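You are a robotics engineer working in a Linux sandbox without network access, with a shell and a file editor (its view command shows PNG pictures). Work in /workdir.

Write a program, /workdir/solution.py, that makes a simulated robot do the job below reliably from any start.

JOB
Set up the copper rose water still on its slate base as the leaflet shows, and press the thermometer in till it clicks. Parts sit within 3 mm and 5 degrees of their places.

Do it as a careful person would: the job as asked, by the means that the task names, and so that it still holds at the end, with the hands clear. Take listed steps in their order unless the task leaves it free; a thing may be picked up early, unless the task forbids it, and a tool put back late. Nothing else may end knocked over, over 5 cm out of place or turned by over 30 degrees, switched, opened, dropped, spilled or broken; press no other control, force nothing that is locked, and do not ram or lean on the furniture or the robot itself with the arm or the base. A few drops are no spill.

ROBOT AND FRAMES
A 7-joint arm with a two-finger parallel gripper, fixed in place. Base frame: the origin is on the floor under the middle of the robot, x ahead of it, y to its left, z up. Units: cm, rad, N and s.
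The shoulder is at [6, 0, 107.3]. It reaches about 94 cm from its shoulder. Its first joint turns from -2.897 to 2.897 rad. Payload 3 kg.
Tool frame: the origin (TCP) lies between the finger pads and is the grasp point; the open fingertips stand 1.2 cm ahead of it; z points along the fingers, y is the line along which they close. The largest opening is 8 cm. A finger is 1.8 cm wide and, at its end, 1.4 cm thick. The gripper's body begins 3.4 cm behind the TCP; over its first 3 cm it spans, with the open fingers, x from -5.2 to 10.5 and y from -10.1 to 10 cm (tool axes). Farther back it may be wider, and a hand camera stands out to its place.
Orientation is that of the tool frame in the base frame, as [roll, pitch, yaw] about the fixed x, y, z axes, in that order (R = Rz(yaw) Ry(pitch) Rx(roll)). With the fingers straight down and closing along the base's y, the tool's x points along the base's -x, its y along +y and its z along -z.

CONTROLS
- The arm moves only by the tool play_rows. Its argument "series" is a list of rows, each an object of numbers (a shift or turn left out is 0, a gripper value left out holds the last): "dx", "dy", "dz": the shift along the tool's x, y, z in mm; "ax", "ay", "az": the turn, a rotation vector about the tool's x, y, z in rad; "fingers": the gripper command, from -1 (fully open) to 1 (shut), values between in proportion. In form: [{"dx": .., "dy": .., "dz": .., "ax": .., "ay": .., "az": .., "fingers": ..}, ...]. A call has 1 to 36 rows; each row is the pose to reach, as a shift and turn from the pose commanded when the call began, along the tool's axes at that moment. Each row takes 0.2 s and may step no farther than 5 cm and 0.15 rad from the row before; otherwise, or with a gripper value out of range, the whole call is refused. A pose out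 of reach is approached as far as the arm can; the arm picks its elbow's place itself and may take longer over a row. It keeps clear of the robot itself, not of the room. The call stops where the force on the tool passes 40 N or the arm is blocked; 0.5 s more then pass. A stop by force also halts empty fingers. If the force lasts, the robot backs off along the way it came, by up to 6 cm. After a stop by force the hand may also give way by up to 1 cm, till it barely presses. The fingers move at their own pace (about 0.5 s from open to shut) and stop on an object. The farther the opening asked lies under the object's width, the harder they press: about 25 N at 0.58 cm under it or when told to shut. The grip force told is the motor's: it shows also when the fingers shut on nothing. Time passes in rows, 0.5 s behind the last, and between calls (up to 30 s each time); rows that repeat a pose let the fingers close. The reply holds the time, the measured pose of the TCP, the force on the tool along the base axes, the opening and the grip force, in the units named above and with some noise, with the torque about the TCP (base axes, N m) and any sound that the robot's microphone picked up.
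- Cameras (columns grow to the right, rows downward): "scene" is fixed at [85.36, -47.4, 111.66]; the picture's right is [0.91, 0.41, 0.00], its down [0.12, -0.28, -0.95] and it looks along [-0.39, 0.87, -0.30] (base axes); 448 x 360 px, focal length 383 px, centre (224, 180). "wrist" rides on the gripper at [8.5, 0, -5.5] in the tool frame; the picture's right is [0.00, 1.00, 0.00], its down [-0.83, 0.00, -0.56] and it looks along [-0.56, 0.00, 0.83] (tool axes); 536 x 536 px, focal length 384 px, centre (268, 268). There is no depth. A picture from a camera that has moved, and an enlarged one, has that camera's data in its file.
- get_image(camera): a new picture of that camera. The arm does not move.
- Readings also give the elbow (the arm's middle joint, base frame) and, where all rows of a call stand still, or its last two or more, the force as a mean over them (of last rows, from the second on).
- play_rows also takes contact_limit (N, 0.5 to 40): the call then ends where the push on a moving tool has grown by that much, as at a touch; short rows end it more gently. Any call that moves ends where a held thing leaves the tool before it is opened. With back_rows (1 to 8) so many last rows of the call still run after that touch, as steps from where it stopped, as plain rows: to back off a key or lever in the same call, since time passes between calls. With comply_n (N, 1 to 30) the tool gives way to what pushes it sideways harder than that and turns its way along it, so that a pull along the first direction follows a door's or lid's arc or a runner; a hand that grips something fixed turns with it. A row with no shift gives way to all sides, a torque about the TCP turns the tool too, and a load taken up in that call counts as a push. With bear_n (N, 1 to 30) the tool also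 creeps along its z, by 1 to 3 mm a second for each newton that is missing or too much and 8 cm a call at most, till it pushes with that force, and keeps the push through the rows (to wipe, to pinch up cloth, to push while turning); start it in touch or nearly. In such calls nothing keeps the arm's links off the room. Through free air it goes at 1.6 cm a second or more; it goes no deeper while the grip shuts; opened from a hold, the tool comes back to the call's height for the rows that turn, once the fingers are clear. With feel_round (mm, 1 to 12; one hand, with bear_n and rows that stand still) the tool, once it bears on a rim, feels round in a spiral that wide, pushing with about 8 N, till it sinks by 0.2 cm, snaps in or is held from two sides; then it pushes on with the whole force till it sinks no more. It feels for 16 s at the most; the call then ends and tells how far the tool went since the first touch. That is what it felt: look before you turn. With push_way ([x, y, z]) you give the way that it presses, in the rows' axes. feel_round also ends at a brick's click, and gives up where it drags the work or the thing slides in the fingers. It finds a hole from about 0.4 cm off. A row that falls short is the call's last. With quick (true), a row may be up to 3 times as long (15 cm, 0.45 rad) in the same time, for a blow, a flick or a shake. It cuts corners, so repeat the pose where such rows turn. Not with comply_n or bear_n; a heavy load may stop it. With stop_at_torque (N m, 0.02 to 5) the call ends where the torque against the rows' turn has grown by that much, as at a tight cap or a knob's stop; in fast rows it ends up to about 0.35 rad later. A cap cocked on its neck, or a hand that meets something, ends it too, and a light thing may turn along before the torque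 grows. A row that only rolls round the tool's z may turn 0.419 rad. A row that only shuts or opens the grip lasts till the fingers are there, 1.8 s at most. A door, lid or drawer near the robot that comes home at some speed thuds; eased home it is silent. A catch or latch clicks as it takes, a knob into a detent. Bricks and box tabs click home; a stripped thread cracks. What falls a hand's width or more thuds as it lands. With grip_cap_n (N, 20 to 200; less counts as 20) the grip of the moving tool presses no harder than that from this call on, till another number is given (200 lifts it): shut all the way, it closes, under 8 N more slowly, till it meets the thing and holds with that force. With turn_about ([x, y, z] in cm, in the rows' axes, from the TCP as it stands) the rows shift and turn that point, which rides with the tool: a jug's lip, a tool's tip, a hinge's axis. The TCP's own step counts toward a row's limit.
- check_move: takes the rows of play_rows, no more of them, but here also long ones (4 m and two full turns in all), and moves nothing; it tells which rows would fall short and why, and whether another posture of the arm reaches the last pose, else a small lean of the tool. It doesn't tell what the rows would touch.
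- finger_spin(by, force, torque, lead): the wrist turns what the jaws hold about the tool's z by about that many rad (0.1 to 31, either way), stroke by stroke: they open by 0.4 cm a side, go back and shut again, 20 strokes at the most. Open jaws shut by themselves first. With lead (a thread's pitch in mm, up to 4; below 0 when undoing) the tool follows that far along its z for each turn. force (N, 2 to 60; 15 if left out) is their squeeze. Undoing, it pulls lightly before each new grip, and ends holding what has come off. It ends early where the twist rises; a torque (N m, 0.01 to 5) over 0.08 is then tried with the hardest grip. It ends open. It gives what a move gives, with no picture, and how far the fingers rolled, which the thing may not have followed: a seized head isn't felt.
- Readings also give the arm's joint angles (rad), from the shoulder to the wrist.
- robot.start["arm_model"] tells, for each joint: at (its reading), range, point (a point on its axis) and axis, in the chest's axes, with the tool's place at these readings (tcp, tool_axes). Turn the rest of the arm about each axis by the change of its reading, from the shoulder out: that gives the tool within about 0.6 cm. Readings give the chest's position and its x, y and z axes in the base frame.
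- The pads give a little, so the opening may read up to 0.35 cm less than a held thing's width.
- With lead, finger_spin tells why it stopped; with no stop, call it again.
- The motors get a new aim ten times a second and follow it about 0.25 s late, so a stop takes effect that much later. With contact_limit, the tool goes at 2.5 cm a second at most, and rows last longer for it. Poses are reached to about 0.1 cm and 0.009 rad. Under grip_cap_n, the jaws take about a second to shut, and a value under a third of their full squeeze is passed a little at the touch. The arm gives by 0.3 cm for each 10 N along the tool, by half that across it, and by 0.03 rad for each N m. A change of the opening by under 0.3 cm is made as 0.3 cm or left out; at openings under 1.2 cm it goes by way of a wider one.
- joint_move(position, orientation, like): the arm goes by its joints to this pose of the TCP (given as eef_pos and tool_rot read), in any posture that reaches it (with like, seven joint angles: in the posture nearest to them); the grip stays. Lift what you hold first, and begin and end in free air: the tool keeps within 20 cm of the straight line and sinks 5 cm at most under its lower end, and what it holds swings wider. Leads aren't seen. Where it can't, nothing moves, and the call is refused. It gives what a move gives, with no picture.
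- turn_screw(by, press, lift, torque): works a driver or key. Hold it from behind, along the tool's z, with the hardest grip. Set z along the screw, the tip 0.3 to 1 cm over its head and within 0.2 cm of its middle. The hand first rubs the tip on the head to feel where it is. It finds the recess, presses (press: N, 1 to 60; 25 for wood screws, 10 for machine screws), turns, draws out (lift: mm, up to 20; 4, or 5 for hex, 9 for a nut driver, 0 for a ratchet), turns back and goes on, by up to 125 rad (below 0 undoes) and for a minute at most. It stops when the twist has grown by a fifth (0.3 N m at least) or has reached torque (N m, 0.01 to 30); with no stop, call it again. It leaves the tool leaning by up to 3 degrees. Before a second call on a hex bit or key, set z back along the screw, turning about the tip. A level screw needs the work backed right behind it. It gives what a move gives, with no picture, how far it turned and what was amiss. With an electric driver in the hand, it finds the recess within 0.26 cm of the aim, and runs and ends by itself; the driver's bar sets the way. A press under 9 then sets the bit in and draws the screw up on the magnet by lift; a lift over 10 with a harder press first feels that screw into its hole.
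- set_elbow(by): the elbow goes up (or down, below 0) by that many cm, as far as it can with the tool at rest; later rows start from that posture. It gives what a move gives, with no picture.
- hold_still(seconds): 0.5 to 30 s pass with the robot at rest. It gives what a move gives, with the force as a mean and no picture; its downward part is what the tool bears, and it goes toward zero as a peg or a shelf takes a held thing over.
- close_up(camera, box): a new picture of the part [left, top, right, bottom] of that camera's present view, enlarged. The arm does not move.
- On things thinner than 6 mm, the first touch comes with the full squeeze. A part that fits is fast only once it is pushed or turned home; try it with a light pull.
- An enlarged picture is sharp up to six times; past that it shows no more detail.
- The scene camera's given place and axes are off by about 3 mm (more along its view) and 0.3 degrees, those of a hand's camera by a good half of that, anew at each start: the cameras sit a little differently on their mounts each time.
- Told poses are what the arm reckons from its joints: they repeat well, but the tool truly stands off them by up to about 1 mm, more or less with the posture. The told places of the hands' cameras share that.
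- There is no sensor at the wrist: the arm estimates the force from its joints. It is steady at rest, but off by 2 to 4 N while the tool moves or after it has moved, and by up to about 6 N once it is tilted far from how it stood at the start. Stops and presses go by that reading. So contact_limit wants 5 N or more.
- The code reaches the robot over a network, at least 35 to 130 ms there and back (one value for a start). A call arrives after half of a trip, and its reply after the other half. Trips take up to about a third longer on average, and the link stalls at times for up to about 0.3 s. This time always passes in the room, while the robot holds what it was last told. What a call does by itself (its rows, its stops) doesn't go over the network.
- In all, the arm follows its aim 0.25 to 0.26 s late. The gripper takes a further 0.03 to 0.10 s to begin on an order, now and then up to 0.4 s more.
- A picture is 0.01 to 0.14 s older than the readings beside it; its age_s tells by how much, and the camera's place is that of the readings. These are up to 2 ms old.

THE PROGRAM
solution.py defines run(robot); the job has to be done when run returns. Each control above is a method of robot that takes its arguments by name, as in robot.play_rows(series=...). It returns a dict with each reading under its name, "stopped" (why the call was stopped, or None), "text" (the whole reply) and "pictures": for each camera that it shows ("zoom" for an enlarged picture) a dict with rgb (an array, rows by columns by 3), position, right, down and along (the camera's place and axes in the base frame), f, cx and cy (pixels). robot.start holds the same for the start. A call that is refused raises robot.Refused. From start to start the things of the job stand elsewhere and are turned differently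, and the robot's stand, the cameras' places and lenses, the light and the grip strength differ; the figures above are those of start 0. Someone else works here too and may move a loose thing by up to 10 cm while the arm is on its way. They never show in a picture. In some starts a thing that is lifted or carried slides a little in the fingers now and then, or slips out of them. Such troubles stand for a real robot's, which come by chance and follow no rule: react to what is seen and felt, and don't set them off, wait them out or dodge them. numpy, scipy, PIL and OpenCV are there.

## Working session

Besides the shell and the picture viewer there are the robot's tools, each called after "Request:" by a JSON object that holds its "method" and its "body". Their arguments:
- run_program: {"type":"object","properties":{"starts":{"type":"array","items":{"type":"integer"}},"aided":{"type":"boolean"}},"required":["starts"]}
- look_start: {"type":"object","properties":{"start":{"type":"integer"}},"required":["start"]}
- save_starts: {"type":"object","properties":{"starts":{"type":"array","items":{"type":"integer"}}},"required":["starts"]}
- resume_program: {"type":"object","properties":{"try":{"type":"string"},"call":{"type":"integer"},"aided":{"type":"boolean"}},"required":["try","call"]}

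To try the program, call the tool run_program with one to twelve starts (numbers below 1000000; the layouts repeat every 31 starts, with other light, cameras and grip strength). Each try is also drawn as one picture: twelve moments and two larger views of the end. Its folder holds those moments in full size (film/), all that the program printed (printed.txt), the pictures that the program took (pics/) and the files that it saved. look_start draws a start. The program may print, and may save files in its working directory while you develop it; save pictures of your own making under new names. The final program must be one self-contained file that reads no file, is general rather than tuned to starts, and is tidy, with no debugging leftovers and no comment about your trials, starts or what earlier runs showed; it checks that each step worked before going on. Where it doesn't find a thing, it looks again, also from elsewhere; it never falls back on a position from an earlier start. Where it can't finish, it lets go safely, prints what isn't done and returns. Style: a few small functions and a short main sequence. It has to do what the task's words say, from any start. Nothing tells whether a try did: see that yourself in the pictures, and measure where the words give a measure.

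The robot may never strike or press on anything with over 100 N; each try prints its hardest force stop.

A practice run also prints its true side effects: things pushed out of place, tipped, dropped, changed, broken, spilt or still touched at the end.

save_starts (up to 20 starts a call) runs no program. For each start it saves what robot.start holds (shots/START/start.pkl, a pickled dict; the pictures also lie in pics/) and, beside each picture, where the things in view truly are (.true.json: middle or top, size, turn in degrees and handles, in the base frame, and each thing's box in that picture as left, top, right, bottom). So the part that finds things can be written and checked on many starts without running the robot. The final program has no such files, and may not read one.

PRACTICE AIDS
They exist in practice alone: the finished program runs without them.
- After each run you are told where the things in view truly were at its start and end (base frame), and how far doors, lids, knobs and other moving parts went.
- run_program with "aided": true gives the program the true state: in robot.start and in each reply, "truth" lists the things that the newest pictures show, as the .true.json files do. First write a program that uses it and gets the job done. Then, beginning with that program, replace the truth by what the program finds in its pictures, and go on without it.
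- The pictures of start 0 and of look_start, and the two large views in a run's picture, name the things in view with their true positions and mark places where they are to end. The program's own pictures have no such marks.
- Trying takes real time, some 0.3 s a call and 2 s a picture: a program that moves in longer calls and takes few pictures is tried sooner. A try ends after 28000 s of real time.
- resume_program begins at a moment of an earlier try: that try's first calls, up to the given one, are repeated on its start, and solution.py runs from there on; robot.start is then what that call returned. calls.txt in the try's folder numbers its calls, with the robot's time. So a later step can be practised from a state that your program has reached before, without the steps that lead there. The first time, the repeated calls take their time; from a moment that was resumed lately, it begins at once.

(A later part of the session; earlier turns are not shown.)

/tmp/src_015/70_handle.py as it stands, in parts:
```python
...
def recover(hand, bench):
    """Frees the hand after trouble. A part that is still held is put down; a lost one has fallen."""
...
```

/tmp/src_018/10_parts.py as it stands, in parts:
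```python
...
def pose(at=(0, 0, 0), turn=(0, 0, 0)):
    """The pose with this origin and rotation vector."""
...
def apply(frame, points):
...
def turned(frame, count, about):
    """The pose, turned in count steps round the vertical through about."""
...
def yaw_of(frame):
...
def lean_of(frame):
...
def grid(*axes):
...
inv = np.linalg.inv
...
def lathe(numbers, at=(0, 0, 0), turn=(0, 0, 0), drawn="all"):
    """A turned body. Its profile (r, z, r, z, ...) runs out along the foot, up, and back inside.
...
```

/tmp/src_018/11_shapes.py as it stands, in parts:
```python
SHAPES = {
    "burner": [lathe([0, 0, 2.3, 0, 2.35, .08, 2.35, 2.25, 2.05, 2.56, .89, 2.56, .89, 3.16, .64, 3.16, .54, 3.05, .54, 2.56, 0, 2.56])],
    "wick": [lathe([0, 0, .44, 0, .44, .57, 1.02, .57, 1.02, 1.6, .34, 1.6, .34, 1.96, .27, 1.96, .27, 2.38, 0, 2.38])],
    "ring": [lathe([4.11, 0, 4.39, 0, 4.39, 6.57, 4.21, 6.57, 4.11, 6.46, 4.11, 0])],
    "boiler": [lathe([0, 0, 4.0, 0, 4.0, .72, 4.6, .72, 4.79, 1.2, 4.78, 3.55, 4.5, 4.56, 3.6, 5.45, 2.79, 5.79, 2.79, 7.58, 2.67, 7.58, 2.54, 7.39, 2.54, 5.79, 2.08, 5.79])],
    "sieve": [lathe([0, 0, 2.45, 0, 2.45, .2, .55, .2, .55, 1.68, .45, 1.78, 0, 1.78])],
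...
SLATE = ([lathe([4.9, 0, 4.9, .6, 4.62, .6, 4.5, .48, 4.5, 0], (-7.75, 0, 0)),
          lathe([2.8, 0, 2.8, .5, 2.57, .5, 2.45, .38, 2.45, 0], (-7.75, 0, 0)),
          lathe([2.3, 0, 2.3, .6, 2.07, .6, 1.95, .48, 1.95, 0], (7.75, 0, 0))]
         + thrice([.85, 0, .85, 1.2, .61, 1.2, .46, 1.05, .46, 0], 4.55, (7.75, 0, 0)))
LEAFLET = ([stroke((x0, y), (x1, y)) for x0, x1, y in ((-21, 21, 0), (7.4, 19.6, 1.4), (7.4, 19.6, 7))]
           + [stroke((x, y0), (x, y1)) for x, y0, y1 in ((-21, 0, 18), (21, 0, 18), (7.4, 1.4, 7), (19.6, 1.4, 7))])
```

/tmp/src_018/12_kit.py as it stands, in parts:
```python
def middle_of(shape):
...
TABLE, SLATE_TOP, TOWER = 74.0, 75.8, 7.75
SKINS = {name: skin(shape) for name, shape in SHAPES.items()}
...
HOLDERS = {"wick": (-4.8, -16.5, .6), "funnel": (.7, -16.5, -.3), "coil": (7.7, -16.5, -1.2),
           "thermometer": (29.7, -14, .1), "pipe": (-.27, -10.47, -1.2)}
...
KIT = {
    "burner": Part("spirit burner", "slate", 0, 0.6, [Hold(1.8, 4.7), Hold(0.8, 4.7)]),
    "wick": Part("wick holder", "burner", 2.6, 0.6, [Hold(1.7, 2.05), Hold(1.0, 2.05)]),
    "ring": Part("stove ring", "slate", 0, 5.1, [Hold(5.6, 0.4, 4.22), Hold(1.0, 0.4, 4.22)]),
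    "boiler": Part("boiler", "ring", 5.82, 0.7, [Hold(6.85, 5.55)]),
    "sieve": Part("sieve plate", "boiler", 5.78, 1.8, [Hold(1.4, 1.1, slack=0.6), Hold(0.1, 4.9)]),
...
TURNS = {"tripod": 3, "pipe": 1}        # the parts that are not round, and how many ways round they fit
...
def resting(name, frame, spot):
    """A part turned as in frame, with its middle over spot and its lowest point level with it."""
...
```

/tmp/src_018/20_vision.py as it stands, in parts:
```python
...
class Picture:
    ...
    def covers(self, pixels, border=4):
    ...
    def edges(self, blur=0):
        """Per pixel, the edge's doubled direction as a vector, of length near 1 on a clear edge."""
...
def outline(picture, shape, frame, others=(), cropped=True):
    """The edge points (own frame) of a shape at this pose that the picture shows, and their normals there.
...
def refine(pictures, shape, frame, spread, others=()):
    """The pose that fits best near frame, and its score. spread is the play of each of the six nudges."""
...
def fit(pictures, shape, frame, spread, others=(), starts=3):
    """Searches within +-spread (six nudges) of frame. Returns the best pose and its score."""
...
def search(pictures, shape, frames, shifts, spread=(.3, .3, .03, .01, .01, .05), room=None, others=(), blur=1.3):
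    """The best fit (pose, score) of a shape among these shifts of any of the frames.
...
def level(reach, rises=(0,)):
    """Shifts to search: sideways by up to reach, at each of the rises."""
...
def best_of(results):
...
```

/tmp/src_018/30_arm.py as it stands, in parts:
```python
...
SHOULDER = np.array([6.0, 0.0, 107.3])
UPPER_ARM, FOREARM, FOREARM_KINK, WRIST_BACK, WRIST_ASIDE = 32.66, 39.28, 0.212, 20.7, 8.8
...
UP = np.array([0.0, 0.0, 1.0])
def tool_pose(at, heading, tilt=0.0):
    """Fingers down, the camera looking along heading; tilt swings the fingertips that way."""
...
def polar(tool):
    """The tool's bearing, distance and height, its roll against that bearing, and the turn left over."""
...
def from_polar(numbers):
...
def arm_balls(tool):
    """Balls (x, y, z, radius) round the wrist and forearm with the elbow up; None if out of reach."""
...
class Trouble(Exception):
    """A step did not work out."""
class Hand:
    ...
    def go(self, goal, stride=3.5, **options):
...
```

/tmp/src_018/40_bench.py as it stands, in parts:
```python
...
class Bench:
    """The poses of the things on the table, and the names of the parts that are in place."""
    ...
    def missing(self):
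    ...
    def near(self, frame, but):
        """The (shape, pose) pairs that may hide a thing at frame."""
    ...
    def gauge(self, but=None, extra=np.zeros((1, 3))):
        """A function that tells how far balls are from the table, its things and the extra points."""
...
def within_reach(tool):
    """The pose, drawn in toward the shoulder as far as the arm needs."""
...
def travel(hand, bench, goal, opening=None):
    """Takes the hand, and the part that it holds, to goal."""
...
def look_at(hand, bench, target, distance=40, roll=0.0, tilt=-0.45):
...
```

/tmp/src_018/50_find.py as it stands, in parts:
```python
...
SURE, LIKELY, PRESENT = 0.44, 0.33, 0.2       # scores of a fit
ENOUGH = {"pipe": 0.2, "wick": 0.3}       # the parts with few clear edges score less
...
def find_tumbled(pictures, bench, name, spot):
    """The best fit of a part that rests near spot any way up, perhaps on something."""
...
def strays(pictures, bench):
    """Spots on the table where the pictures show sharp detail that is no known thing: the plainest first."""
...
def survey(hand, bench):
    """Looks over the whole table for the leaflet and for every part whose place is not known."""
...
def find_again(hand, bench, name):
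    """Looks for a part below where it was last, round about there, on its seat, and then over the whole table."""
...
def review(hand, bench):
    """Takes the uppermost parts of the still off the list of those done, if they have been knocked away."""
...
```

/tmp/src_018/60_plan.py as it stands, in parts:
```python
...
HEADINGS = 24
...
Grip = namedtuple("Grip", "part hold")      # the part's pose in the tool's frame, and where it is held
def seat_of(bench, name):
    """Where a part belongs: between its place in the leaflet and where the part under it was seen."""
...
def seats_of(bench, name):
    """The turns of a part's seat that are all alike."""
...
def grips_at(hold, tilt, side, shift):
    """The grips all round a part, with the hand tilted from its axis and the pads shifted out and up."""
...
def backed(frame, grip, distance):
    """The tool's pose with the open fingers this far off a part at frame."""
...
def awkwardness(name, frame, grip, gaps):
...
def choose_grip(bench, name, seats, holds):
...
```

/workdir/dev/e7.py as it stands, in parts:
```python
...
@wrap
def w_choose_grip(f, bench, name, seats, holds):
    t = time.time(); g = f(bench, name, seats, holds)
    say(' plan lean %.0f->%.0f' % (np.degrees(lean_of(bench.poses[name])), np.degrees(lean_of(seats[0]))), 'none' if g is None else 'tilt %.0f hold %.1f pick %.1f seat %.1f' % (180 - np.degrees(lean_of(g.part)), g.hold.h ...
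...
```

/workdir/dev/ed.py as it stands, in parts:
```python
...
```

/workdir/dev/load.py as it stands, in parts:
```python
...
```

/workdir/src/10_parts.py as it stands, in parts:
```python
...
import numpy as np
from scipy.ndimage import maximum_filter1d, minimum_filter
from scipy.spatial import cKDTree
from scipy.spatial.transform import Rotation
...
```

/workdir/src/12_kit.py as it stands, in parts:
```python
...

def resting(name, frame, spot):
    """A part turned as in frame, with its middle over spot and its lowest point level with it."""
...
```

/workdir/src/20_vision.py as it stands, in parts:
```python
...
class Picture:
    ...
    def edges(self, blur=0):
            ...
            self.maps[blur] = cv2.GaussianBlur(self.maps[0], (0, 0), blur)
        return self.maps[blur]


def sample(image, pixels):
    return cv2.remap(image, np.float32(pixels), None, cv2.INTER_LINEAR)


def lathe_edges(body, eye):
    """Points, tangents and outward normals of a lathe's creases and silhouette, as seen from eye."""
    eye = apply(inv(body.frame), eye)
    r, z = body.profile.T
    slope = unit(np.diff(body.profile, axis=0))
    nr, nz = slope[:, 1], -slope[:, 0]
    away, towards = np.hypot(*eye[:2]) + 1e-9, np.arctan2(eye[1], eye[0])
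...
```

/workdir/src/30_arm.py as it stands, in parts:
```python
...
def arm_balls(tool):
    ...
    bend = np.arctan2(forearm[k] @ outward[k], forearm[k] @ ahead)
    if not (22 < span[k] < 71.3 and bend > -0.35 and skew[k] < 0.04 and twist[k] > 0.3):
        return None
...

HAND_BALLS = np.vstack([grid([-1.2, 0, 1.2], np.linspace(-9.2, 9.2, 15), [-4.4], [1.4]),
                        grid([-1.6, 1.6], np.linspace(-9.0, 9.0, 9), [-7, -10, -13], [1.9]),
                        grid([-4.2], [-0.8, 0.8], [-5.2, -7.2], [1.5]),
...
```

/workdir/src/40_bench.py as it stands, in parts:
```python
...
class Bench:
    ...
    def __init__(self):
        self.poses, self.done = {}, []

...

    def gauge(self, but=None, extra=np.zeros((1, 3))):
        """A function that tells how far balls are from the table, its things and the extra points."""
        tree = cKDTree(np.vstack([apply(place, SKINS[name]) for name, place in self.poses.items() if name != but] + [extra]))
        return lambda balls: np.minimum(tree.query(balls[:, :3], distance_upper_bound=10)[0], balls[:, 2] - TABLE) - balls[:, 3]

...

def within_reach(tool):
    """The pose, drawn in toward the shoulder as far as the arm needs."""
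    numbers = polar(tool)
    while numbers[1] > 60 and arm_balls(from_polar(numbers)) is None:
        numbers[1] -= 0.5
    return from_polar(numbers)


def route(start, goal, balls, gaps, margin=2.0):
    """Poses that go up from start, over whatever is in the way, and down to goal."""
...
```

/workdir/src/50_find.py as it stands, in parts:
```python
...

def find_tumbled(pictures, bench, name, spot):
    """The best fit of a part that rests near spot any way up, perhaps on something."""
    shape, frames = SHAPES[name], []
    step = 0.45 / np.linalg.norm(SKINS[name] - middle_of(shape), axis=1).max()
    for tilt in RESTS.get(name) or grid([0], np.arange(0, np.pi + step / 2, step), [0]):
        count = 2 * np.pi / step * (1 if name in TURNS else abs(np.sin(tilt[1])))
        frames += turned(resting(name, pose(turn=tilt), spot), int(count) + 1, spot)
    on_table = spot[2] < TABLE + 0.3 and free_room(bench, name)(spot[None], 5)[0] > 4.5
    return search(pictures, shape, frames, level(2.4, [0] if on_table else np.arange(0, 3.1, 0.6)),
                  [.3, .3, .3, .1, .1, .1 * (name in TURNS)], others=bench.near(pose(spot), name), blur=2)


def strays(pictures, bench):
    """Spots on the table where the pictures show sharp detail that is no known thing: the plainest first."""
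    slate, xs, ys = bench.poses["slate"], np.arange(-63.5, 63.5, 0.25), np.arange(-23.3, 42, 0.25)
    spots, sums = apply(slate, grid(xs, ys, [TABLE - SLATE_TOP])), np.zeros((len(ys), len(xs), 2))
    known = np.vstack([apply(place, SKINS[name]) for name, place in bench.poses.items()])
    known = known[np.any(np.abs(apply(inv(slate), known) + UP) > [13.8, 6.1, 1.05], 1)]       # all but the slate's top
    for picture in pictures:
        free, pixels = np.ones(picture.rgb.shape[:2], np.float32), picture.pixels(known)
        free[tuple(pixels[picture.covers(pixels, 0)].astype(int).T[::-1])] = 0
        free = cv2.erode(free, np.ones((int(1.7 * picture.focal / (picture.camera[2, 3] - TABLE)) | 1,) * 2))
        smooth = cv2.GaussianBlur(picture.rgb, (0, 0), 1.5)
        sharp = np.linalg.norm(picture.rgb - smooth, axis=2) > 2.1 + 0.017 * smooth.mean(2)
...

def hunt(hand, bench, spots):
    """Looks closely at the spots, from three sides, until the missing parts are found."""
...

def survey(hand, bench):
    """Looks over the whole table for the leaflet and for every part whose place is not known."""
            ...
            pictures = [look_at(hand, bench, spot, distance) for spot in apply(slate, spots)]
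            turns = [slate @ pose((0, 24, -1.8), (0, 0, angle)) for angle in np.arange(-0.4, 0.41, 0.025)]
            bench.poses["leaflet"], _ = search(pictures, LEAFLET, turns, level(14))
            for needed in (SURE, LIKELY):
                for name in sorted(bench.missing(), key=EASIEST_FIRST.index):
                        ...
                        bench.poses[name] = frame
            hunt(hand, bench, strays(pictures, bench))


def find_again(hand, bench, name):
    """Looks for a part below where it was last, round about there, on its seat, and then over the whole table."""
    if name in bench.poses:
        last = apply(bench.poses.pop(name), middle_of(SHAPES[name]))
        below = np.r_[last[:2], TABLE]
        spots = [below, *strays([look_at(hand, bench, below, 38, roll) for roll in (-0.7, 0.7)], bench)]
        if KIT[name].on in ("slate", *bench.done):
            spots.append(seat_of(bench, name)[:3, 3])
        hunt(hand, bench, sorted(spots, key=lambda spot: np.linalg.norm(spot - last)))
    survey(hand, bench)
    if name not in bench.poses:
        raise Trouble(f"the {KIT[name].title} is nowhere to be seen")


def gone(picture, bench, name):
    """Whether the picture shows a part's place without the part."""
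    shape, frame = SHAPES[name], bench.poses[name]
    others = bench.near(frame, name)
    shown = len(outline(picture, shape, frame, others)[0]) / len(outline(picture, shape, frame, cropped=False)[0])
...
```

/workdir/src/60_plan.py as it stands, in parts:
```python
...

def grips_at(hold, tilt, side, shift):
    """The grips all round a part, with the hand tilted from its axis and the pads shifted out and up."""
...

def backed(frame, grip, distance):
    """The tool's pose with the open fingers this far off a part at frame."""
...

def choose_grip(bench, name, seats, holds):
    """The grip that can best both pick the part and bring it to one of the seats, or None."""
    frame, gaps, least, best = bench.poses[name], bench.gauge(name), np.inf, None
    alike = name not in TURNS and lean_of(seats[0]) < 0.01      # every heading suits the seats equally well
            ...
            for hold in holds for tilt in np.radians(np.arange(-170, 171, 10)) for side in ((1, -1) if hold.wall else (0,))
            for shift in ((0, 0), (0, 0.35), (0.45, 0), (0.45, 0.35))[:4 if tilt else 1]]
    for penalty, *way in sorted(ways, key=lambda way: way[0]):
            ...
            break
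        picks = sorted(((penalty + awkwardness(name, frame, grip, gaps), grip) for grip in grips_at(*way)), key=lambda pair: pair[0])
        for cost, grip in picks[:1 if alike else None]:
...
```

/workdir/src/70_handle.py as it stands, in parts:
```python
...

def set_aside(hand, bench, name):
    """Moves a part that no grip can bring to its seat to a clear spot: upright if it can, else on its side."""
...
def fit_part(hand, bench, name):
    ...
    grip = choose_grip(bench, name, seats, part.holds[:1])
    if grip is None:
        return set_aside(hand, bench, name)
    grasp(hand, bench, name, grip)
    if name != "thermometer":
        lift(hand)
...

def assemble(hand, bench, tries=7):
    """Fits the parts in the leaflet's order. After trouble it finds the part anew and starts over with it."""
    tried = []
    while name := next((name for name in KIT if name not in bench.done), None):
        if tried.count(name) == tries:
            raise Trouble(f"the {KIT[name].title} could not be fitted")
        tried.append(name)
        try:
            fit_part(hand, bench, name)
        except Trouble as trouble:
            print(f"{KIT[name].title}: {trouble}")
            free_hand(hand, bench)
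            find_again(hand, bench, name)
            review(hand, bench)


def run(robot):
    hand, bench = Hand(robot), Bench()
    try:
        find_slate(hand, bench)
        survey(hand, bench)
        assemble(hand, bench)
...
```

```bash
cd /workdir && python3 - <<'E'
import sys; sys.path.insert(0,'dev')
from ed import *
sub('30','22 < span[k] < 71.3','22 < span[k] < 71.6')
sub('30','grid([-1.6, 1.6], np.linspace(-9.0, 9.0, 9), [-7, -10, -13], [1.9])','grid([-1.6, 1.6], np.linspace(-9.0, 9.0, 9), [-7, -10, -12], [1.9])')
cut('60','def grips_at','def backed','''def grips_at(frame, hold, tilt, side, shift):
    """The grips all round a part, with the hand tilted from its axis and the pads shifted out and up.

    One of them has the jaws level if the part lies, or the hand in line with the arm if it stands.
    """
    x, y, _ = (UP if abs(frame[2, 2]) < 0.95 else frame[:3, 3] - SHOULDER) @ frame[:3, :3]
    tool = tool_pose((-shift[0] * np.sign(tilt), side * hold.wall, hold.height + shift[1]), 0, tilt) @ pose((0, 0, -0.3))
    return [Grip(inv(pose(turn=(0, 0, np.arctan2(y, x))) @ tool), hold) for tool in turned(tool, HEADINGS, np.zeros(3))]


''')
sub('60','for shift in ((0, 0), (0, 0.35), (0.45, 0), (0.45, 0.35))[:4 if tilt else 1]]','for shift in ((0, 0), (0, 0.35), (0.45, 0), (0.45, 0.35), (0.8, 0.35))[:5 if tilt else 1]]')
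sub('60','grips_at(*way)','grips_at(frame, *way)')
cut('40','def within_reach','def route','''def within_reach(tool):
    """The pose, drawn in toward the shoulder or out from it as far as the arm needs."""
    far = np.linalg.norm(apply(tool, [0, 0, -WRIST_BACK]) - SHOULDER) > 50
    tries = (from_polar(polar(tool) + np.eye(7)[1] * (-step if far else step)) for step in np.arange(0, 25, 0.5))
    return next((near for near in tries if arm_balls(near) is not None), tool)


''')
E
cat > /tmp/q5.py <<'E'
exec(open('/tmp/q1.py').read().split("for i,n in")[0])
def show(b,n):
    g=choose_grip(b,n,seats_of(b,n),KIT[n].holds[:1]); gaps=b.gauge(n)
    print('none' if g is None else ('tilt %.0f'%np.degrees(np.pi-lean_of(g.part)),'pick %.1f'%awkwardness(n,b.poses[n],g,gaps),polar(backed(b.poses[n],g,0)).round(2),inv(g.part)[:3,3].round(2)))
for r,n,k in (('018_start3','boiler',112),('018_start25','basket',164)):
    L=load_run('runs/'+r); S=[e for e in L if 'poses' in e and e['n']<=k][-1]; b=Bench(); b.poses=dict(S['poses']); b.done=S['done']
    show(b,n)
F=b.poses['leaflet']
for a in (.05,.1,.15,.2,.25):
    b.poses['leaflet']=F@pose((8,7,0),(0,0,-a))@pose((-8,-7,0)); print(a,(apply(b.poses['leaflet'],[[0,9.7,0],[-18,0,0]])-apply(F,[[0,9.7,0],[-18,0,0]]))[:,:2].ravel()); show(b,n)
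E
python3 /tmp/q5.py; python3 dev/calls.py runs/019_start25 7 11 500
```

```text
('tilt 40', 'pick 1.5', array([ 1.  , 89.84, 81.41,  3.14, -0.  ,  0.69, -0.  ]), array([-0.53, -0.84,  7.43]))
none
0.05 [ 0.403 -0.127  1.292  0.377]
('tilt 50', 'pick 10.7', array([ 0.35, 87.16, 79.64,  2.35, -0.  ,  0.87, -0.  ]), array([-0.93,  0.44,  5.64]))
0.1 [ 0.798 -0.273  2.601  0.689]
('tilt 50', 'pick 2.1', array([ 0.35, 87.16, 79.64,  2.35, -0.  ,  0.87, -0.  ]), array([-0.93,  0.44,  5.64]))
0.15 [ 1.186 -0.439  3.924  0.935]
('tilt 40', 'pick 2.5', array([ 0.35, 87.03, 79.68, -0.53,  0.  , -0.7 , -0.  ]), array([-0.98,  0.18,  5.68]))
0.2 [ 1.565 -0.625  5.258  1.115]
('tilt 40', 'pick 1.6', array([ 0.35, 87.72, 79.33, -0.52,  0.  , -0.7 , -0.  ]), array([-0.19,  0.03,  5.33]))
0.25 [ 1.935 -0.829  6.599  1.227]
('tilt 40', 'pick 1.0', array([ 0.35, 87.72, 79.33, -0.52,  0.  , -0.7 , -0.  ]), array([-0.19,  0.03,  5.33]))
7 play_rows 5 {'contact_limit': 6} [85.13 28.86 87.48] pol [84.23 -0.09 -0.   -0.52] q [ 0.3  1.   0.1  1.2 -0.2  0.4  0.2] F [ 1. -0.  1.] w 2.56 
     clock: 327.5 | eef_pos: [85.13, 28.86, 87.48] | tool_rot: [3.141, 0.524, -2.882] | ft_force: [1.1, -0.2, 0.7] | ft_torque: [-0.22, 0.12, -0.08] | grip_width: 2.56 | grip_force: 0.0 | joint angles: [0.307, 0.984, 0.058, 1.241, -0.209, 0.4, 0.239] | elbow: [35.31, 9.81, 117.9] | joints allow a turn about the tool's z of: [2.269, -4.189] | chest position: [0.01, -0.0, 107.29] | chest axes: [[1.0, 0.0, 0.0], [0.0, 1.0, 0.0], [0.0, 0.0, 1.0]]
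8 play_rows 5 {'contact_limit': 6} [85.65 29.05 86.58] pol [84.78 -0.09  0.   -0.53] q [ 0.3  1.   0.1  1.2 -0.2  0.4  0.2] F [-1.  1.  2.] w 2.56 
     clock: 329.0 | eef_pos: [85.65, 29.05, 86.58] | tool_rot: [-3.138, 0.525, -2.882] | ft_force: [-1.1, 0.6, 2.2] | ft_torque: [-0.18, -0.08, -0.19] | grip_width: 2.56 | grip_force: 0.1 | joint angles: [0.311, 1.023, 0.052, 1.196, -0.209, 0.408, 0.239] | elbow: [35.6, 9.99, 116.71] | joints allow a turn about the tool's z of: [2.269, -4.189] | chest position: [0.01, -0.0, 107.29] | chest axes: [[1.0, 0.0, 0.0], [0.0, 1.0, 0.0], [0.0, 0.0, 1.0]]
9 play_rows 5 {'contact_limit': 6} [86.01 29.13 86.07] pol [85.15 -0.09  0.01 -0.52] q [ 0.3  1.   0.   1.2 -0.2  0.4  0.2] F [-0.  2.  1.] w 2.56 stopped in row 5: the force on the tool changed by as much as was asked; the commanded pose now lies on the row's line, as far along as the tool got
     clock: 330.6 | eef_pos: [86.01, 29.13, 86.07] | tool_rot: [-3.129, 0.524, -2.878] | ft_force: [-0.1, 1.5, 0.7] | ft_torque: [-0.31, 0.03, -0.09] | grip_width: 2.56 | grip_force: 0.1 | joint angles: [0.316, 1.049, 0.049, 1.161, -0.211, 0.419, 0.237] | elbow: [35.8, 10.12, 115.9] | joints allow a turn about the tool's z of: [2.269, -4.189] | chest position: [0.01, -0.0, 107.29] | chest axes: [[1.0, 0.0, 0.0], [0.0, 1.0, 0.0], [0.0, 0.0, 1.0]] | stopped in row 5: the force on the tool changed by as much as was asked; the 
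10 get_image 
11 close_up 
```

```bash
cd /workdir && python3 - <<'E'
import sys; sys.path.insert(0,'dev')
from ed import *
sub('10','from scipy.ndimage import maximum_filter1d, minimum_filter\nfrom scipy.spatial import cKDTree','from scipy.ndimage import maximum_filter1d\nfrom scipy.spatial import ConvexHull, cKDTree')
cut('12','RESTS = ','def resting','''

def rests(name):
    """The turns (rotation vectors) with which a part can lie on a level top, upright first."""
    if name in TURNS:
        return [(angle, 0, 0) for angle in {"tripod": (0, 1.44, np.pi), "pipe": (0, np.pi / 2, -np.pi / 2)}[name]]
    hull = ConvexHull(np.vstack([body.profile * [side, 1] for body in SHAPES[name] for side in (1, -1)]))
    lengths = np.linalg.norm(np.diff(hull.points[hull.simplices], axis=1)[:, 0], axis=1)
    return [(0, lean, 0) for lean in np.unique(np.arccos(-hull.equations[lengths > 1.5, 1]).round(2).tolist() + [0])]


''')
sub('20','''        return self.maps[blur]

''','''        return self.maps[blur]

    def forget(self, points):
        """Takes the edges at these points out of the picture."""
        self.maps = {0: self.edges() * self.clear_of(points, 5)[..., None]}

    def clear_of(self, points, width):
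        """A mask of the pixels outside squares of this width round the points."""
        clear, pixels = np.ones(self.rgb.shape[:2], np.float32), self.pixels(points)
        clear[tuple(np.int32(pixels[self.covers(pixels, 1)] + 0.5).T[::-1])] = 0
        return cv2.erode(clear, np.ones((int(width) | 1,) * 2))

''')
cut('50','        free, pixels = np.ones','        smooth =','''        free = picture.clear_of(known, 1.7 * picture.focal / (picture.camera[2, 3] - TABLE))
''')
cut('50','def find_tumbled','def strays','''def find_tumbled(pictures, bench, name, spot):
    """The best fit of a part near spot: standing or lying there, or else leaning on something."""
    shape, others = SHAPES[name], bench.near(pose(spot), name)
    step = 0.45 / np.linalg.norm(SKINS[name] - middle_of(shape), axis=1).max()

    def best(tilts, rises):
        frames = []
        for tilt in tilts:
            count = 2 * np.pi / step * (1 if name in TURNS else abs(np.sin(tilt[1])))
            frames += turned(resting(name, pose(turn=tilt), spot), int(count) + 1, spot)
        frame, score = search(pictures, shape, frames, level(3, rises), [.3, .3, .3, .1, .1, .1 * (name in TURNS)], None, others, 2)
        return frame, score - 0.04 * np.any(tilts) - 0.04 * any(rises)

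    found = best_of(best([tilt], [0]) for tilt in rests(name))
    if found[1] < LIKELY and bench.gauge(name, table=-np.inf)(np.r_[spot, 0][None])[0] < 5:
        tilts = rests(name) if name in TURNS else grid([0], np.arange(0, np.pi, step), [0])
        found = best_of([found, best(tilts, np.arange(0, 3.1, 0.6))])
    return found


''')
sub('40','''    def gauge(self, but=None, extra=np.zeros((1, 3))):
        """A function that tells how far balls are from the table, its things and the extra points."""
        tree = cKDTree(np.vstack([apply(place, SKINS[name]) for name, place in self.poses.items() if name != but] + [extra]))
        return lambda balls: np.minimum(tree.query(balls[:, :3], distance_upper_bound=10)[0], balls[:, 2] - TABLE) - balls[:, 3]''',
'''    def gauge(self, *but, table=TABLE):
        """A function that tells how far balls are from the table and from the things on it."""
        tree = cKDTree(np.vstack([apply(place, SKINS[name]) for name, place in self.poses.items() if name not in but]))
        return lambda balls: np.minimum(tree.query(balls[:, :3], distance_upper_bound=10)[0], balls[:, 2] - table) - balls[:, 3]''')
cut('50','def hunt','def survey','''def close_looks(hand, bench, spot):
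    """Pictures of a spot from three sides, without the edges of the things that are known."""
    pictures = [look_at(hand, bench, spot + 2 * UP, 28, *view) for view in ((-1.1, 0), (0.1, -0.45), (1.3, 0))]
    for picture in pictures:
        for shape, frame in bench.near(pose(spot), None) + [(SLATE, bench.poses["slate"])]:
            picture.forget(apply(frame, outline(picture, shape, frame, bench.near(frame, None))[0]))
    return pictures


def hunt(hand, bench, names, spots):
    """Looks closely at one spot after the other, until these parts are found."""
    fits = []
    for spot in spots:
        if wanted := [name for name in names if name not in bench.poses]:
            pictures = close_looks(hand, bench, spot)
            name, frame, score = max(((name, *find_tumbled(pictures, bench, name, spot)) for name in wanted), key=lambda found: found[2])
            fits.append((name, frame, score))
            if score > SURE:
                bench.poses[name] = frame
    for name, frame, score in sorted(fits, key=lambda found: -found[2]):
        if score > min(LIKELY, ENOUGH.get(name, 1)):
            bench.poses.setdefault(name, frame)


def find_leaflet(pictures, bench, guess):
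    turns = [guess @ pose(turn=(0, 0, angle)) for angle in np.arange(-0.4, 0.41, 0.025)]
    bench.poses["leaflet"], _ = search(pictures, LEAFLET, turns, level(14))


''')
sub('50','''            turns = [slate @ pose((0, 24, -1.8), (0, 0, angle)) for angle in np.arange(-0.4, 0.41, 0.025)]
            bench.poses["leaflet"], _ = search(pictures, LEAFLET, turns, level(14))
''','''            find_leaflet(pictures, bench, slate @ pose((0, 24, -1.8)))
''')
sub('50','hunt(hand, bench, strays(pictures, bench))','hunt(hand, bench, bench.missing(), strays(pictures, bench))')
cut('50','def find_again','def gone','''def find_again(hand, bench, name):
    """Looks for a part round about where it was last, in its holder, on its seat, and then over the whole table."""
    if name in bench.poses:
        last = apply(bench.poses.pop(name), middle_of(SHAPES[name]))
        below = np.r_[last[:2], TABLE]
        spots = [below, *strays([look_at(hand, bench, below, 38, roll) for roll in (-0.7, 0.7)], bench)]
        if name in HOLDERS:
            spots.append(apply(bench.poses["slate"], HOLDERS[name]))
        if KIT[name].on in ("slate", *bench.done):
            spots.append(seat_of(bench, name)[:3, 3])
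        hunt(hand, bench, [name], sorted(spots, key=lambda spot: np.linalg.norm(spot - last)))
    if name not in bench.poses:
        survey(hand, bench)
    if name not in bench.poses:
        raise Trouble("it is nowhere to be seen")


''')
sub('60','''def choose_grip(bench, name, seats, holds):
    """The grip that can best both pick the part and bring it to one of the seats, or None."""
    frame, gaps, least, best = bench.poses[name], bench.gauge(name), np.inf, None''','''def choose_grip(bench, name, seats, holds, *ignored):
    """The grip that can best both pick the part and bring it to one of the seats, or None."""
    frame, gaps, least, best = bench.poses[name], bench.gauge(name, *ignored), np.inf, None''')
sub('70','''def set_aside(hand''','''def shift_leaflet(hand, bench, name):
    """Slides the leaflet's corner beside a part back by three fingers' width."""
    leaflet = bench.poses["leaflet"]
    side = np.sign(apply(inv(leaflet), bench.poses[name][:3, 3])[0])
    start, end = (tool_pose(apply(leaflet, (18 * side, y, 3)), yaw_of(leaflet) + np.pi / 2, 0.8) for y in (-3, 4))
    bench.leaflet_shifted = True
    travel(hand, bench, start, opening=0)
    hand.go(end, 0.4, contact_limit=25)
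    hand.go(start, 1)
    find_leaflet([look_at(hand, bench, apply(leaflet, (x, 0, 0))) for x in (-6, 8)], bench, leaflet)


def set_aside(hand''')
sub('70','''    if grip is None:
        return set_aside''','''    if grip is None:
        if not bench.leaflet_shifted and choose_grip(bench, name, seats, part.holds[:1], "leaflet"):
            return shift_leaflet(hand, bench, name)
        return set_aside''')
sub('40','self.poses, self.done = {}, []','self.poses, self.done, self.leaflet_shifted = {}, [], False')
cut('70','def assemble','def run','''def assemble(hand, bench, tries=7):
    """Fits the parts in the leaflet's order. After trouble it finds the part anew and starts over with it."""
    tried, lost = [], None
    while name := next((name for name in KIT if name not in bench.done), None):
        if tried.count(name) == tries:
            raise Trouble(f"the {KIT[name].title} could not be fitted")
        try:
            if lost:
                lost = None
                free_hand(hand, bench)
                find_again(hand, bench, name)
                review(hand, bench)
            else:
                tried.append(name)
                fit_part(hand, bench, name)
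        except Trouble as trouble:
            print(f"{KIT[name].title}: {trouble}")
            lost = name


''')
E
grep -n "gauge(" src/*
```

```text
src/40_bench.py:18:    def gauge(self, *but, table=TABLE):
src/40_bench.py:60:        if not hand.follow(route(hand.aim, goal, balls, bench.gauge(hand.held)), opening):
src/40_bench.py:69:    gaps = bench.gauge()
src/50_find.py:80:    if found[1] < LIKELY and bench.gauge(name, table=-np.inf)(np.r_[spot, 0][None])[0] < 5:
src/60_plan.py:84:    frame, gaps, least, best = bench.poses[name], bench.gauge(name, *ignored), np.inf, None
src/70_handle.py:57:    cost, seat = best_seat(hand.held, seats, hand.grip, bench.gauge(hand.held))
```

```bash
cd /workdir && python3 - <<'E'
import sys; sys.path.insert(0,'dev')
from ed import *
cut('70','def assemble','def run','''def recover(hand, bench, name):
    free_hand(hand, bench)
    find_again(hand, bench, name)
    review(hand, bench)


def assemble(hand, bench, tries=14):
    """Fits the parts in the leaflet's order. After trouble it finds the part anew and starts over with it."""
    tried, step = [], fit_part
    while name := next((name for name in KIT if name not in bench.done), None):
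        if tried.count(name) == tries:
            raise Trouble(f"the {KIT[name].title} could not be fitted")
        tried.append(name)
        try:
            step(hand, bench, name)
            step = fit_part
        except Trouble as trouble:
            print(f"{KIT[name].title}: {trouble}")
            step = recover


''')
sub('dev/e7.py','def w_choose_grip(f, bench, name, seats, holds):\n    t = time.time(); g = f(bench, name, seats, holds)','def w_choose_grip(f, bench, name, seats, holds, *ig):\n    t = time.time(); g = f(bench, name, seats, holds, *ig)')
E
cat > dev/f4.py <<'E'
"""f4.py run[:n,n] ... : repeats the hunts of a run offline"""
exec(open('/workdir/dev/load.py').read())
import sys
def centre(name, F):
    P = SKINS[name]; return apply(F, (P.min(0) + P.max(0)) / 2 * [0, 0, 1])
ims=[]
for a in sys.argv[1:]:
    r,_,ns=a.partition(':'); ns=[int(n) for n in ns.split(',') if n]
    L=load_run('runs/%s_start%s'%tuple(r.split('_')))
    for e in L:
        if 'hunts' in e and (not ns or e['n'] in ns):
            h=e['hunts'][0]; name=h['name']; b=Bench(); b.poses=dict(h['poses'])
            P=[pic(x,h['mount']) for x in L[:e['n']] if x['name']=='get_image'][-3:] if 0 else [pic(x,h['mount']) for x in [x for x in L[:e['n']] if x['name']=='get_image'][-3:]]
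            it=iter(P); look_at=lambda *a: next(it); t=time.time()
            P=close_looks(None,b,h['spot']); F,s=find_tumbled(P,b,name,h['spot'])
            x=[x for q in L[:e['n']] if q['truth'] for x in q['truth'] if x['name']==LONG[name]][-1]
            print(r,e['n'],name,h['spot'].round(1),'old %.2f new %.2f'%(h['score'],s),'' if F is None else '%s t%d/%.0f'%((centre(name,F)-x['centre']).round(2),x['tilt'],np.degrees(lean_of(F))),'%.0fs'%(time.time()-t),flush=True)
            if F is not None: ims+=[draw(p,[(SHAPES[name],F,(0,255,255),b.near(F,name))]) for p in P]
montage(ims[:12],3)
E
python3 - <<'E'
exec(open('/workdir/dev/load.py').read())
for n in KIT: print(n,[round(np.degrees(max(t))) for t in rests(n)])
E
(python3 dev/f4.py 018_26:38,44,51,100,1021,140,282,426,569 > /tmp/o1 &  python3 dev/f4.py 018_25:90,178,185,191,211,236,242,248,255,332 018_3:103,110 018_8 018_29 018_5 > /tmp/o2; wait); cat /tmp/o1 /tmp/o2
```

```text
burner [0, 90, 180]
wick [0]
ring [0, 90, 180]
boiler [0, 91, 120, 180]
sieve [0, 142]
column [0, 90, 180]
basket [0, 90, 129]
helmet [0, 60, 127, 180]
bottle [0, 90, 116, 180]
funnel [0, 62, 180]
tripod [0, 83, 180]
pot [0, 90, 180]
coil [0, 59, 90, 112, 180]
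lid [0, 152, 180]
pipe [0, 90, 0]
thermometer [0, 51, 180]
018_26 38 coil [41.4  5.9 74. ] old 0.32 new 0.24 [-0.03 -0.01  0.13] t90/90 5s
018_26 44 coil [41.2 10.  74. ] old 0.17 new 0.07 [-1.46  2.58  0.87] t90/59 6s
018_26 51 coil [45.3  7.  74. ] old 0.18 new 0.14 [0.16 0.02 0.17] t90/90 123s
018_26 100 coil [41.2  6.1 74. ] old 0.22 new 0.28 [ 0.02 -0.13  0.11] t90/91 5s
018_26 140 burner [50.1 47.9 74. ] old 0.47 new 0.54 [ 0.05 -0.09 -0.02] t0/1 1s
018_26 282 burner [51.2 47.6 74. ] old 0.45 new 0.54 [ 0.01 -0.1  -0.03] t0/0 1s
018_26 426 burner [51.1 47.3 74. ] old 0.49 new 0.54 [ 0.06 -0.03 -0.05] t0/1 1s
018_26 569 burner [67.4 -9.5 74. ] old 0.53 new 0.53 [ 0.02 -0.09  0.  ] t0/0 1s
018_26 1021 coil [44.2  8.8 74. ] old 0.35 new 0.16 [0.17 0.   0.17] t90/90 6s
018_25 90 ring [52.5 29.3 74. ] old 0.60 new 0.62 [-0.07  0.03 -0.02] t0/0 1s
018_25 178 basket [88.7 29.8 74. ] old 0.38 new 0.38 [ 0.06 -0.01 -0.03] t0/0 2s
018_25 185 basket [89.2 29.7 74. ] old 0.32 new 0.39 [ 0.01 -0.02 -0.05] t0/1 2s
018_25 191 basket [91.7 33.  74. ] old 0.23 new 0.42 [ 0.05 -0.   -0.03] t0/0 2s
018_25 211 basket [61.8 11.4 89.6] old 0.44 new 0.09 [-28.03 -15.92  14.92] t0/129 43s
018_25 236 basket [61.9 11.1 74. ] old 0.40 new 0.26 [-24.46 -19.6   -0.3 ] t0/89 42s
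018_25 242 basket [53.7  7.  74. ] old 0.23 new 0.19 [-36.25 -19.96  -0.02] t0/80 45s
018_25 248 basket [53.5  3.  74. ] old 0.27 new 0.21 [-38.31 -26.81  -0.38] t0/92 42s
018_25 255 basket [88. 31. 74.] old 0.47 new 0.37 [-0.09  0.1   0.01] t0/1 2s
018_25 332 basket [62.2 11.3 74. ] old 0.46 new 0.20 [-24.37 -18.98  -0.33] t0/89 42s
018_3 103 boiler [46.9 77.3 74. ] old 0.11 new 0.06 [-5.03 -1.16  0.55] t0/121 3s
018_3 110 boiler [55.6 77.3 74. ] old 0.65 new 0.65 [-0.18  0.14 -0.05] t0/0 3s
018_8 46 burner [19.1 32.8 74. ] old 0.17 new 0.07 [-5.85 -8.76  0.69] t0/89 1s
018_8 53 burner [20.6 37.4 74. ] old 0.56 new 0.55 [ 0.07 -0.13 -0.05] t0/1 1s
018_29 37 funnel [45.7 -1.  74. ] old 0.57 new 0.53 [-0.03 -0.04 -0.04] t61/61 1s
018_5 43 funnel [51.6 28.3 74. ] old 0.59 new 0.56 [ 0.02 -0.02 -0.03] t61/61 1s
```

```bash
cd /workdir && python3 - <<'E'
import sys; sys.path.insert(0,'dev')
from ed import *
sub('12','lengths > 1.5','lengths > 0.15 * np.ptp(hull.points, axis=0).max()')
sub('dev/f4.py','ims+=[draw(p,[(SHAPES[name],F,(0,255,255),b.near(F,name))]) for p in P]','ims+=[crop(p,draw(p,[(SHAPES[name],F,(0,255,255),b.near(F,name))],up=3),centre(name,F)) for p in P]')
sub('dev/f4.py','ims=[]\n','''ims=[]
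def crop(p,im,c):
    u=(p.pixels(c)*3).astype(int).clip(0,1600); return np.pad(im,((300,300),(300,300),(0,0)))[u[1]:u[1]+600,u[0]:u[0]+600]
''')
E
python3 dev/f4.py 018_26:38,1021
```

```text
018_26 38 coil [41.4  5.9 74. ] old 0.32 new 0.24 [-0.03 -0.01  0.13] t90/90 6s
018_26 1021 coil [44.2  8.8 74. ] old 0.35 new 0.16 [0.17 0.   0.17] t90/90 6s
```

View /workdir/pics/m.png

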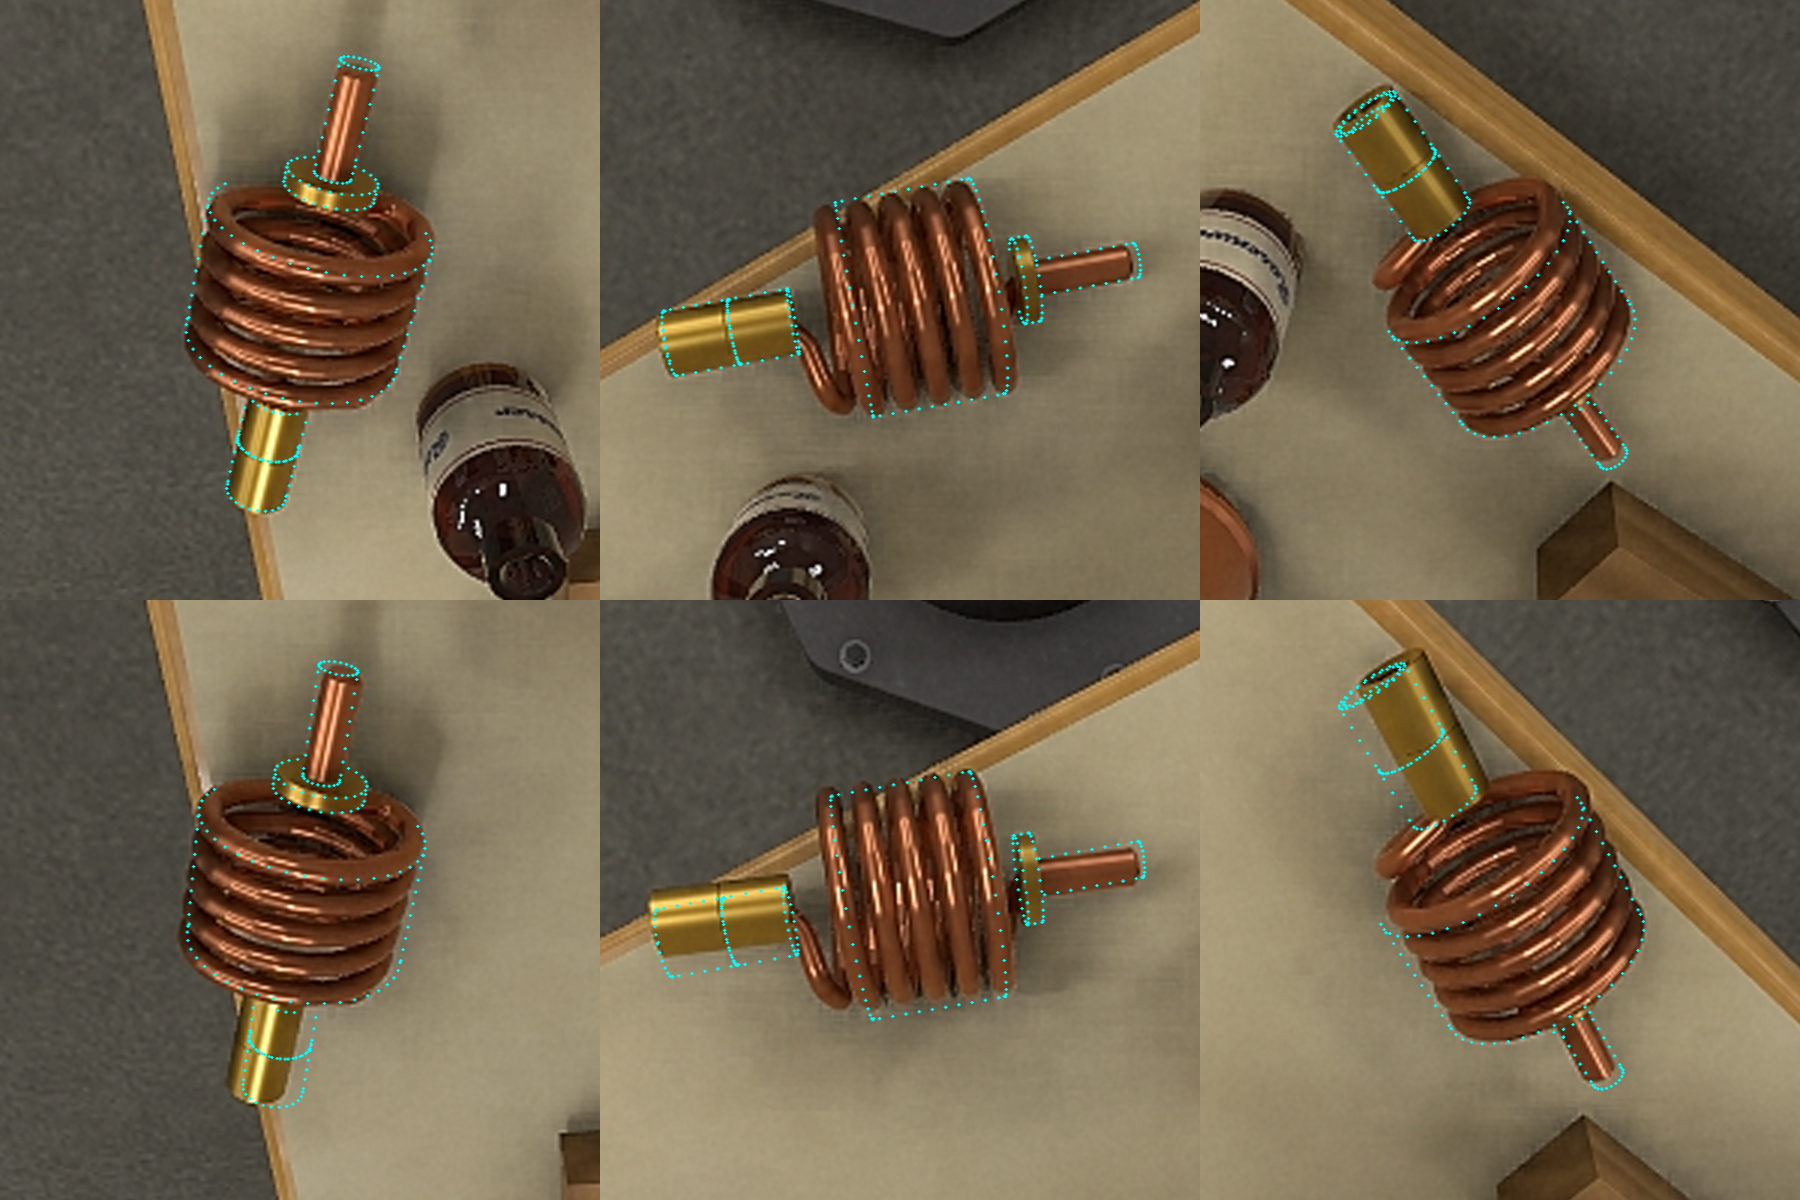

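```bash
cd /workdir && cat > /tmp/q7.py <<'E'
exec(open('/workdir/dev/load.py').read())
from scipy.optimize import minimize
L=load_run('runs/018_start26'); mount=[e for e in L if 'mount' in e][0]['mount']
G=[x for x in L if x['name']=='get_image']
P=[pic(x,mount) for n in (38,100,1021) for x in [x for x in G if x['n']<=n][-3:]]+[pic(L[1024],mount)]
F=pickle.load(open('dev/lying.pkl','rb'))[26]['coil']
def shape(v):
    z0,rs,zc0,zc1,rc,zs0,zs1,zs2,rv,rh,zh0,zh1,ch=v
    return [lathe([0,z0,rs-ch,z0,rs,z0+ch,rs,zc0,rc,zc0,rc,zc1,0,zc1]),lathe([0,zs0,rv,zs0,rv,zs1]),lathe([rv,zs1,rv,zs2,.69,zs2,.51,zs2-.18,.51,10]),SHAPES['coil'][3],lathe([rh,zh0,rh,zh1],drawn='sides')]
v=np.array([0,.42,2.5,2.85,1.04,8.36,9.8,11.38,.8,2.55,3.65,6.85,0.1])
F,s=fit(P,shape(v),F,[.3,.3,.3,.05,.05,0]); print(s)
for it in range(3):
    for k in (0,12,1,2,3,4,5,6,8,9):
        c=[(refine(P,shape(v+np.eye(13)[k]*d),F,np.zeros(6))[1],d) for d in (-.12,-.06,-.03,0,.03,.06,.12) if k!=12 or v[12]+d>0.005]
        v[k]+=max(c)[1]
    F,s=refine(P,shape(v),F,np.array([.1,.1,.1,.02,.02,0])); print(v,s,apply(F,[0,0,5.7]),F[:3,2],flush=True)
for i,b in enumerate(shape(v)):
    if b.drawn:
        sh=[x._replace(drawn=x.drawn if j==i else None) for j,x in enumerate(shape(v))]
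        print(i,[round(refine([p],sh,F,np.zeros(6))[1],2) for p in P],len(outline(P[1],sh,F)[0]))
pickle.dump((F,v),open('/tmp/coil.pkl','wb'))
def crop(p,im,c):
    u=(p.pixels(c)*3).astype(int).clip(0,1600); return np.pad(im,((300,300),(300,300),(0,0)))[u[1]:u[1]+600,u[0]:u[0]+600]
montage([crop(p,draw(p,[(shape(v),F)],up=3),apply(F,[0,0,5.7])) for p in P[:5]]+[draw(P[-1],[(shape(v),F)])],3)
E
python3 /tmp/q7.py
```

```text
0.31037640425615576
[ 0.    0.45  2.44  2.82  1.04  8.24  9.8  11.38  0.8   2.61  3.65  6.85  0.1 ] 0.3887204288070879 [41.843  6.87  76.402] [ 0.43  -0.903  0.005]
[ 0.    0.45  2.41  2.82  1.04  8.21  9.77 11.38  0.77  2.61  3.65  6.85  0.1 ] 0.4004683252717147 [41.848  6.854 76.419] [ 0.429 -0.903  0.006]
[-0.03  0.45  2.41  2.79  1.04  8.21  9.77 11.38  0.77  2.61  3.65  6.85  0.13] 0.40193029889520243 [41.849  6.851 76.419] [ 0.429 -0.903  0.005]
0 [np.float64(0.35), np.float64(0.43), np.float64(0.56), np.float64(0.37), np.float64(0.4), np.float64(0.57), np.float64(0.35), np.float64(0.42), np.float64(0.55), np.float64(0.69)] 79
1 [np.float64(0.24), np.float64(0.19), np.float64(0.26), np.float64(0.23), np.float64(0.17), np.float64(0.28), np.float64(0.17), np.float64(0.25), np.float64(0.34), np.float64(0.43)] 47
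2 [np.float64(0.39), np.float64(0.25), np.float64(0.39), np.float64(0.43), np.float64(0.25), np.float64(0.37), np.float64(0.42), np.float64(0.27), np.float64(0.45), np.float64(0.49)] 43
4 [np.float64(0.45), np.float64(0.25), np.float64(0.47), np.float64(0.49), np.float64(0.25), np.float64(0.47), np.float64(0.49), np.float64(0.25), np.float64(0.48), np.float64(0.3)] 20
```

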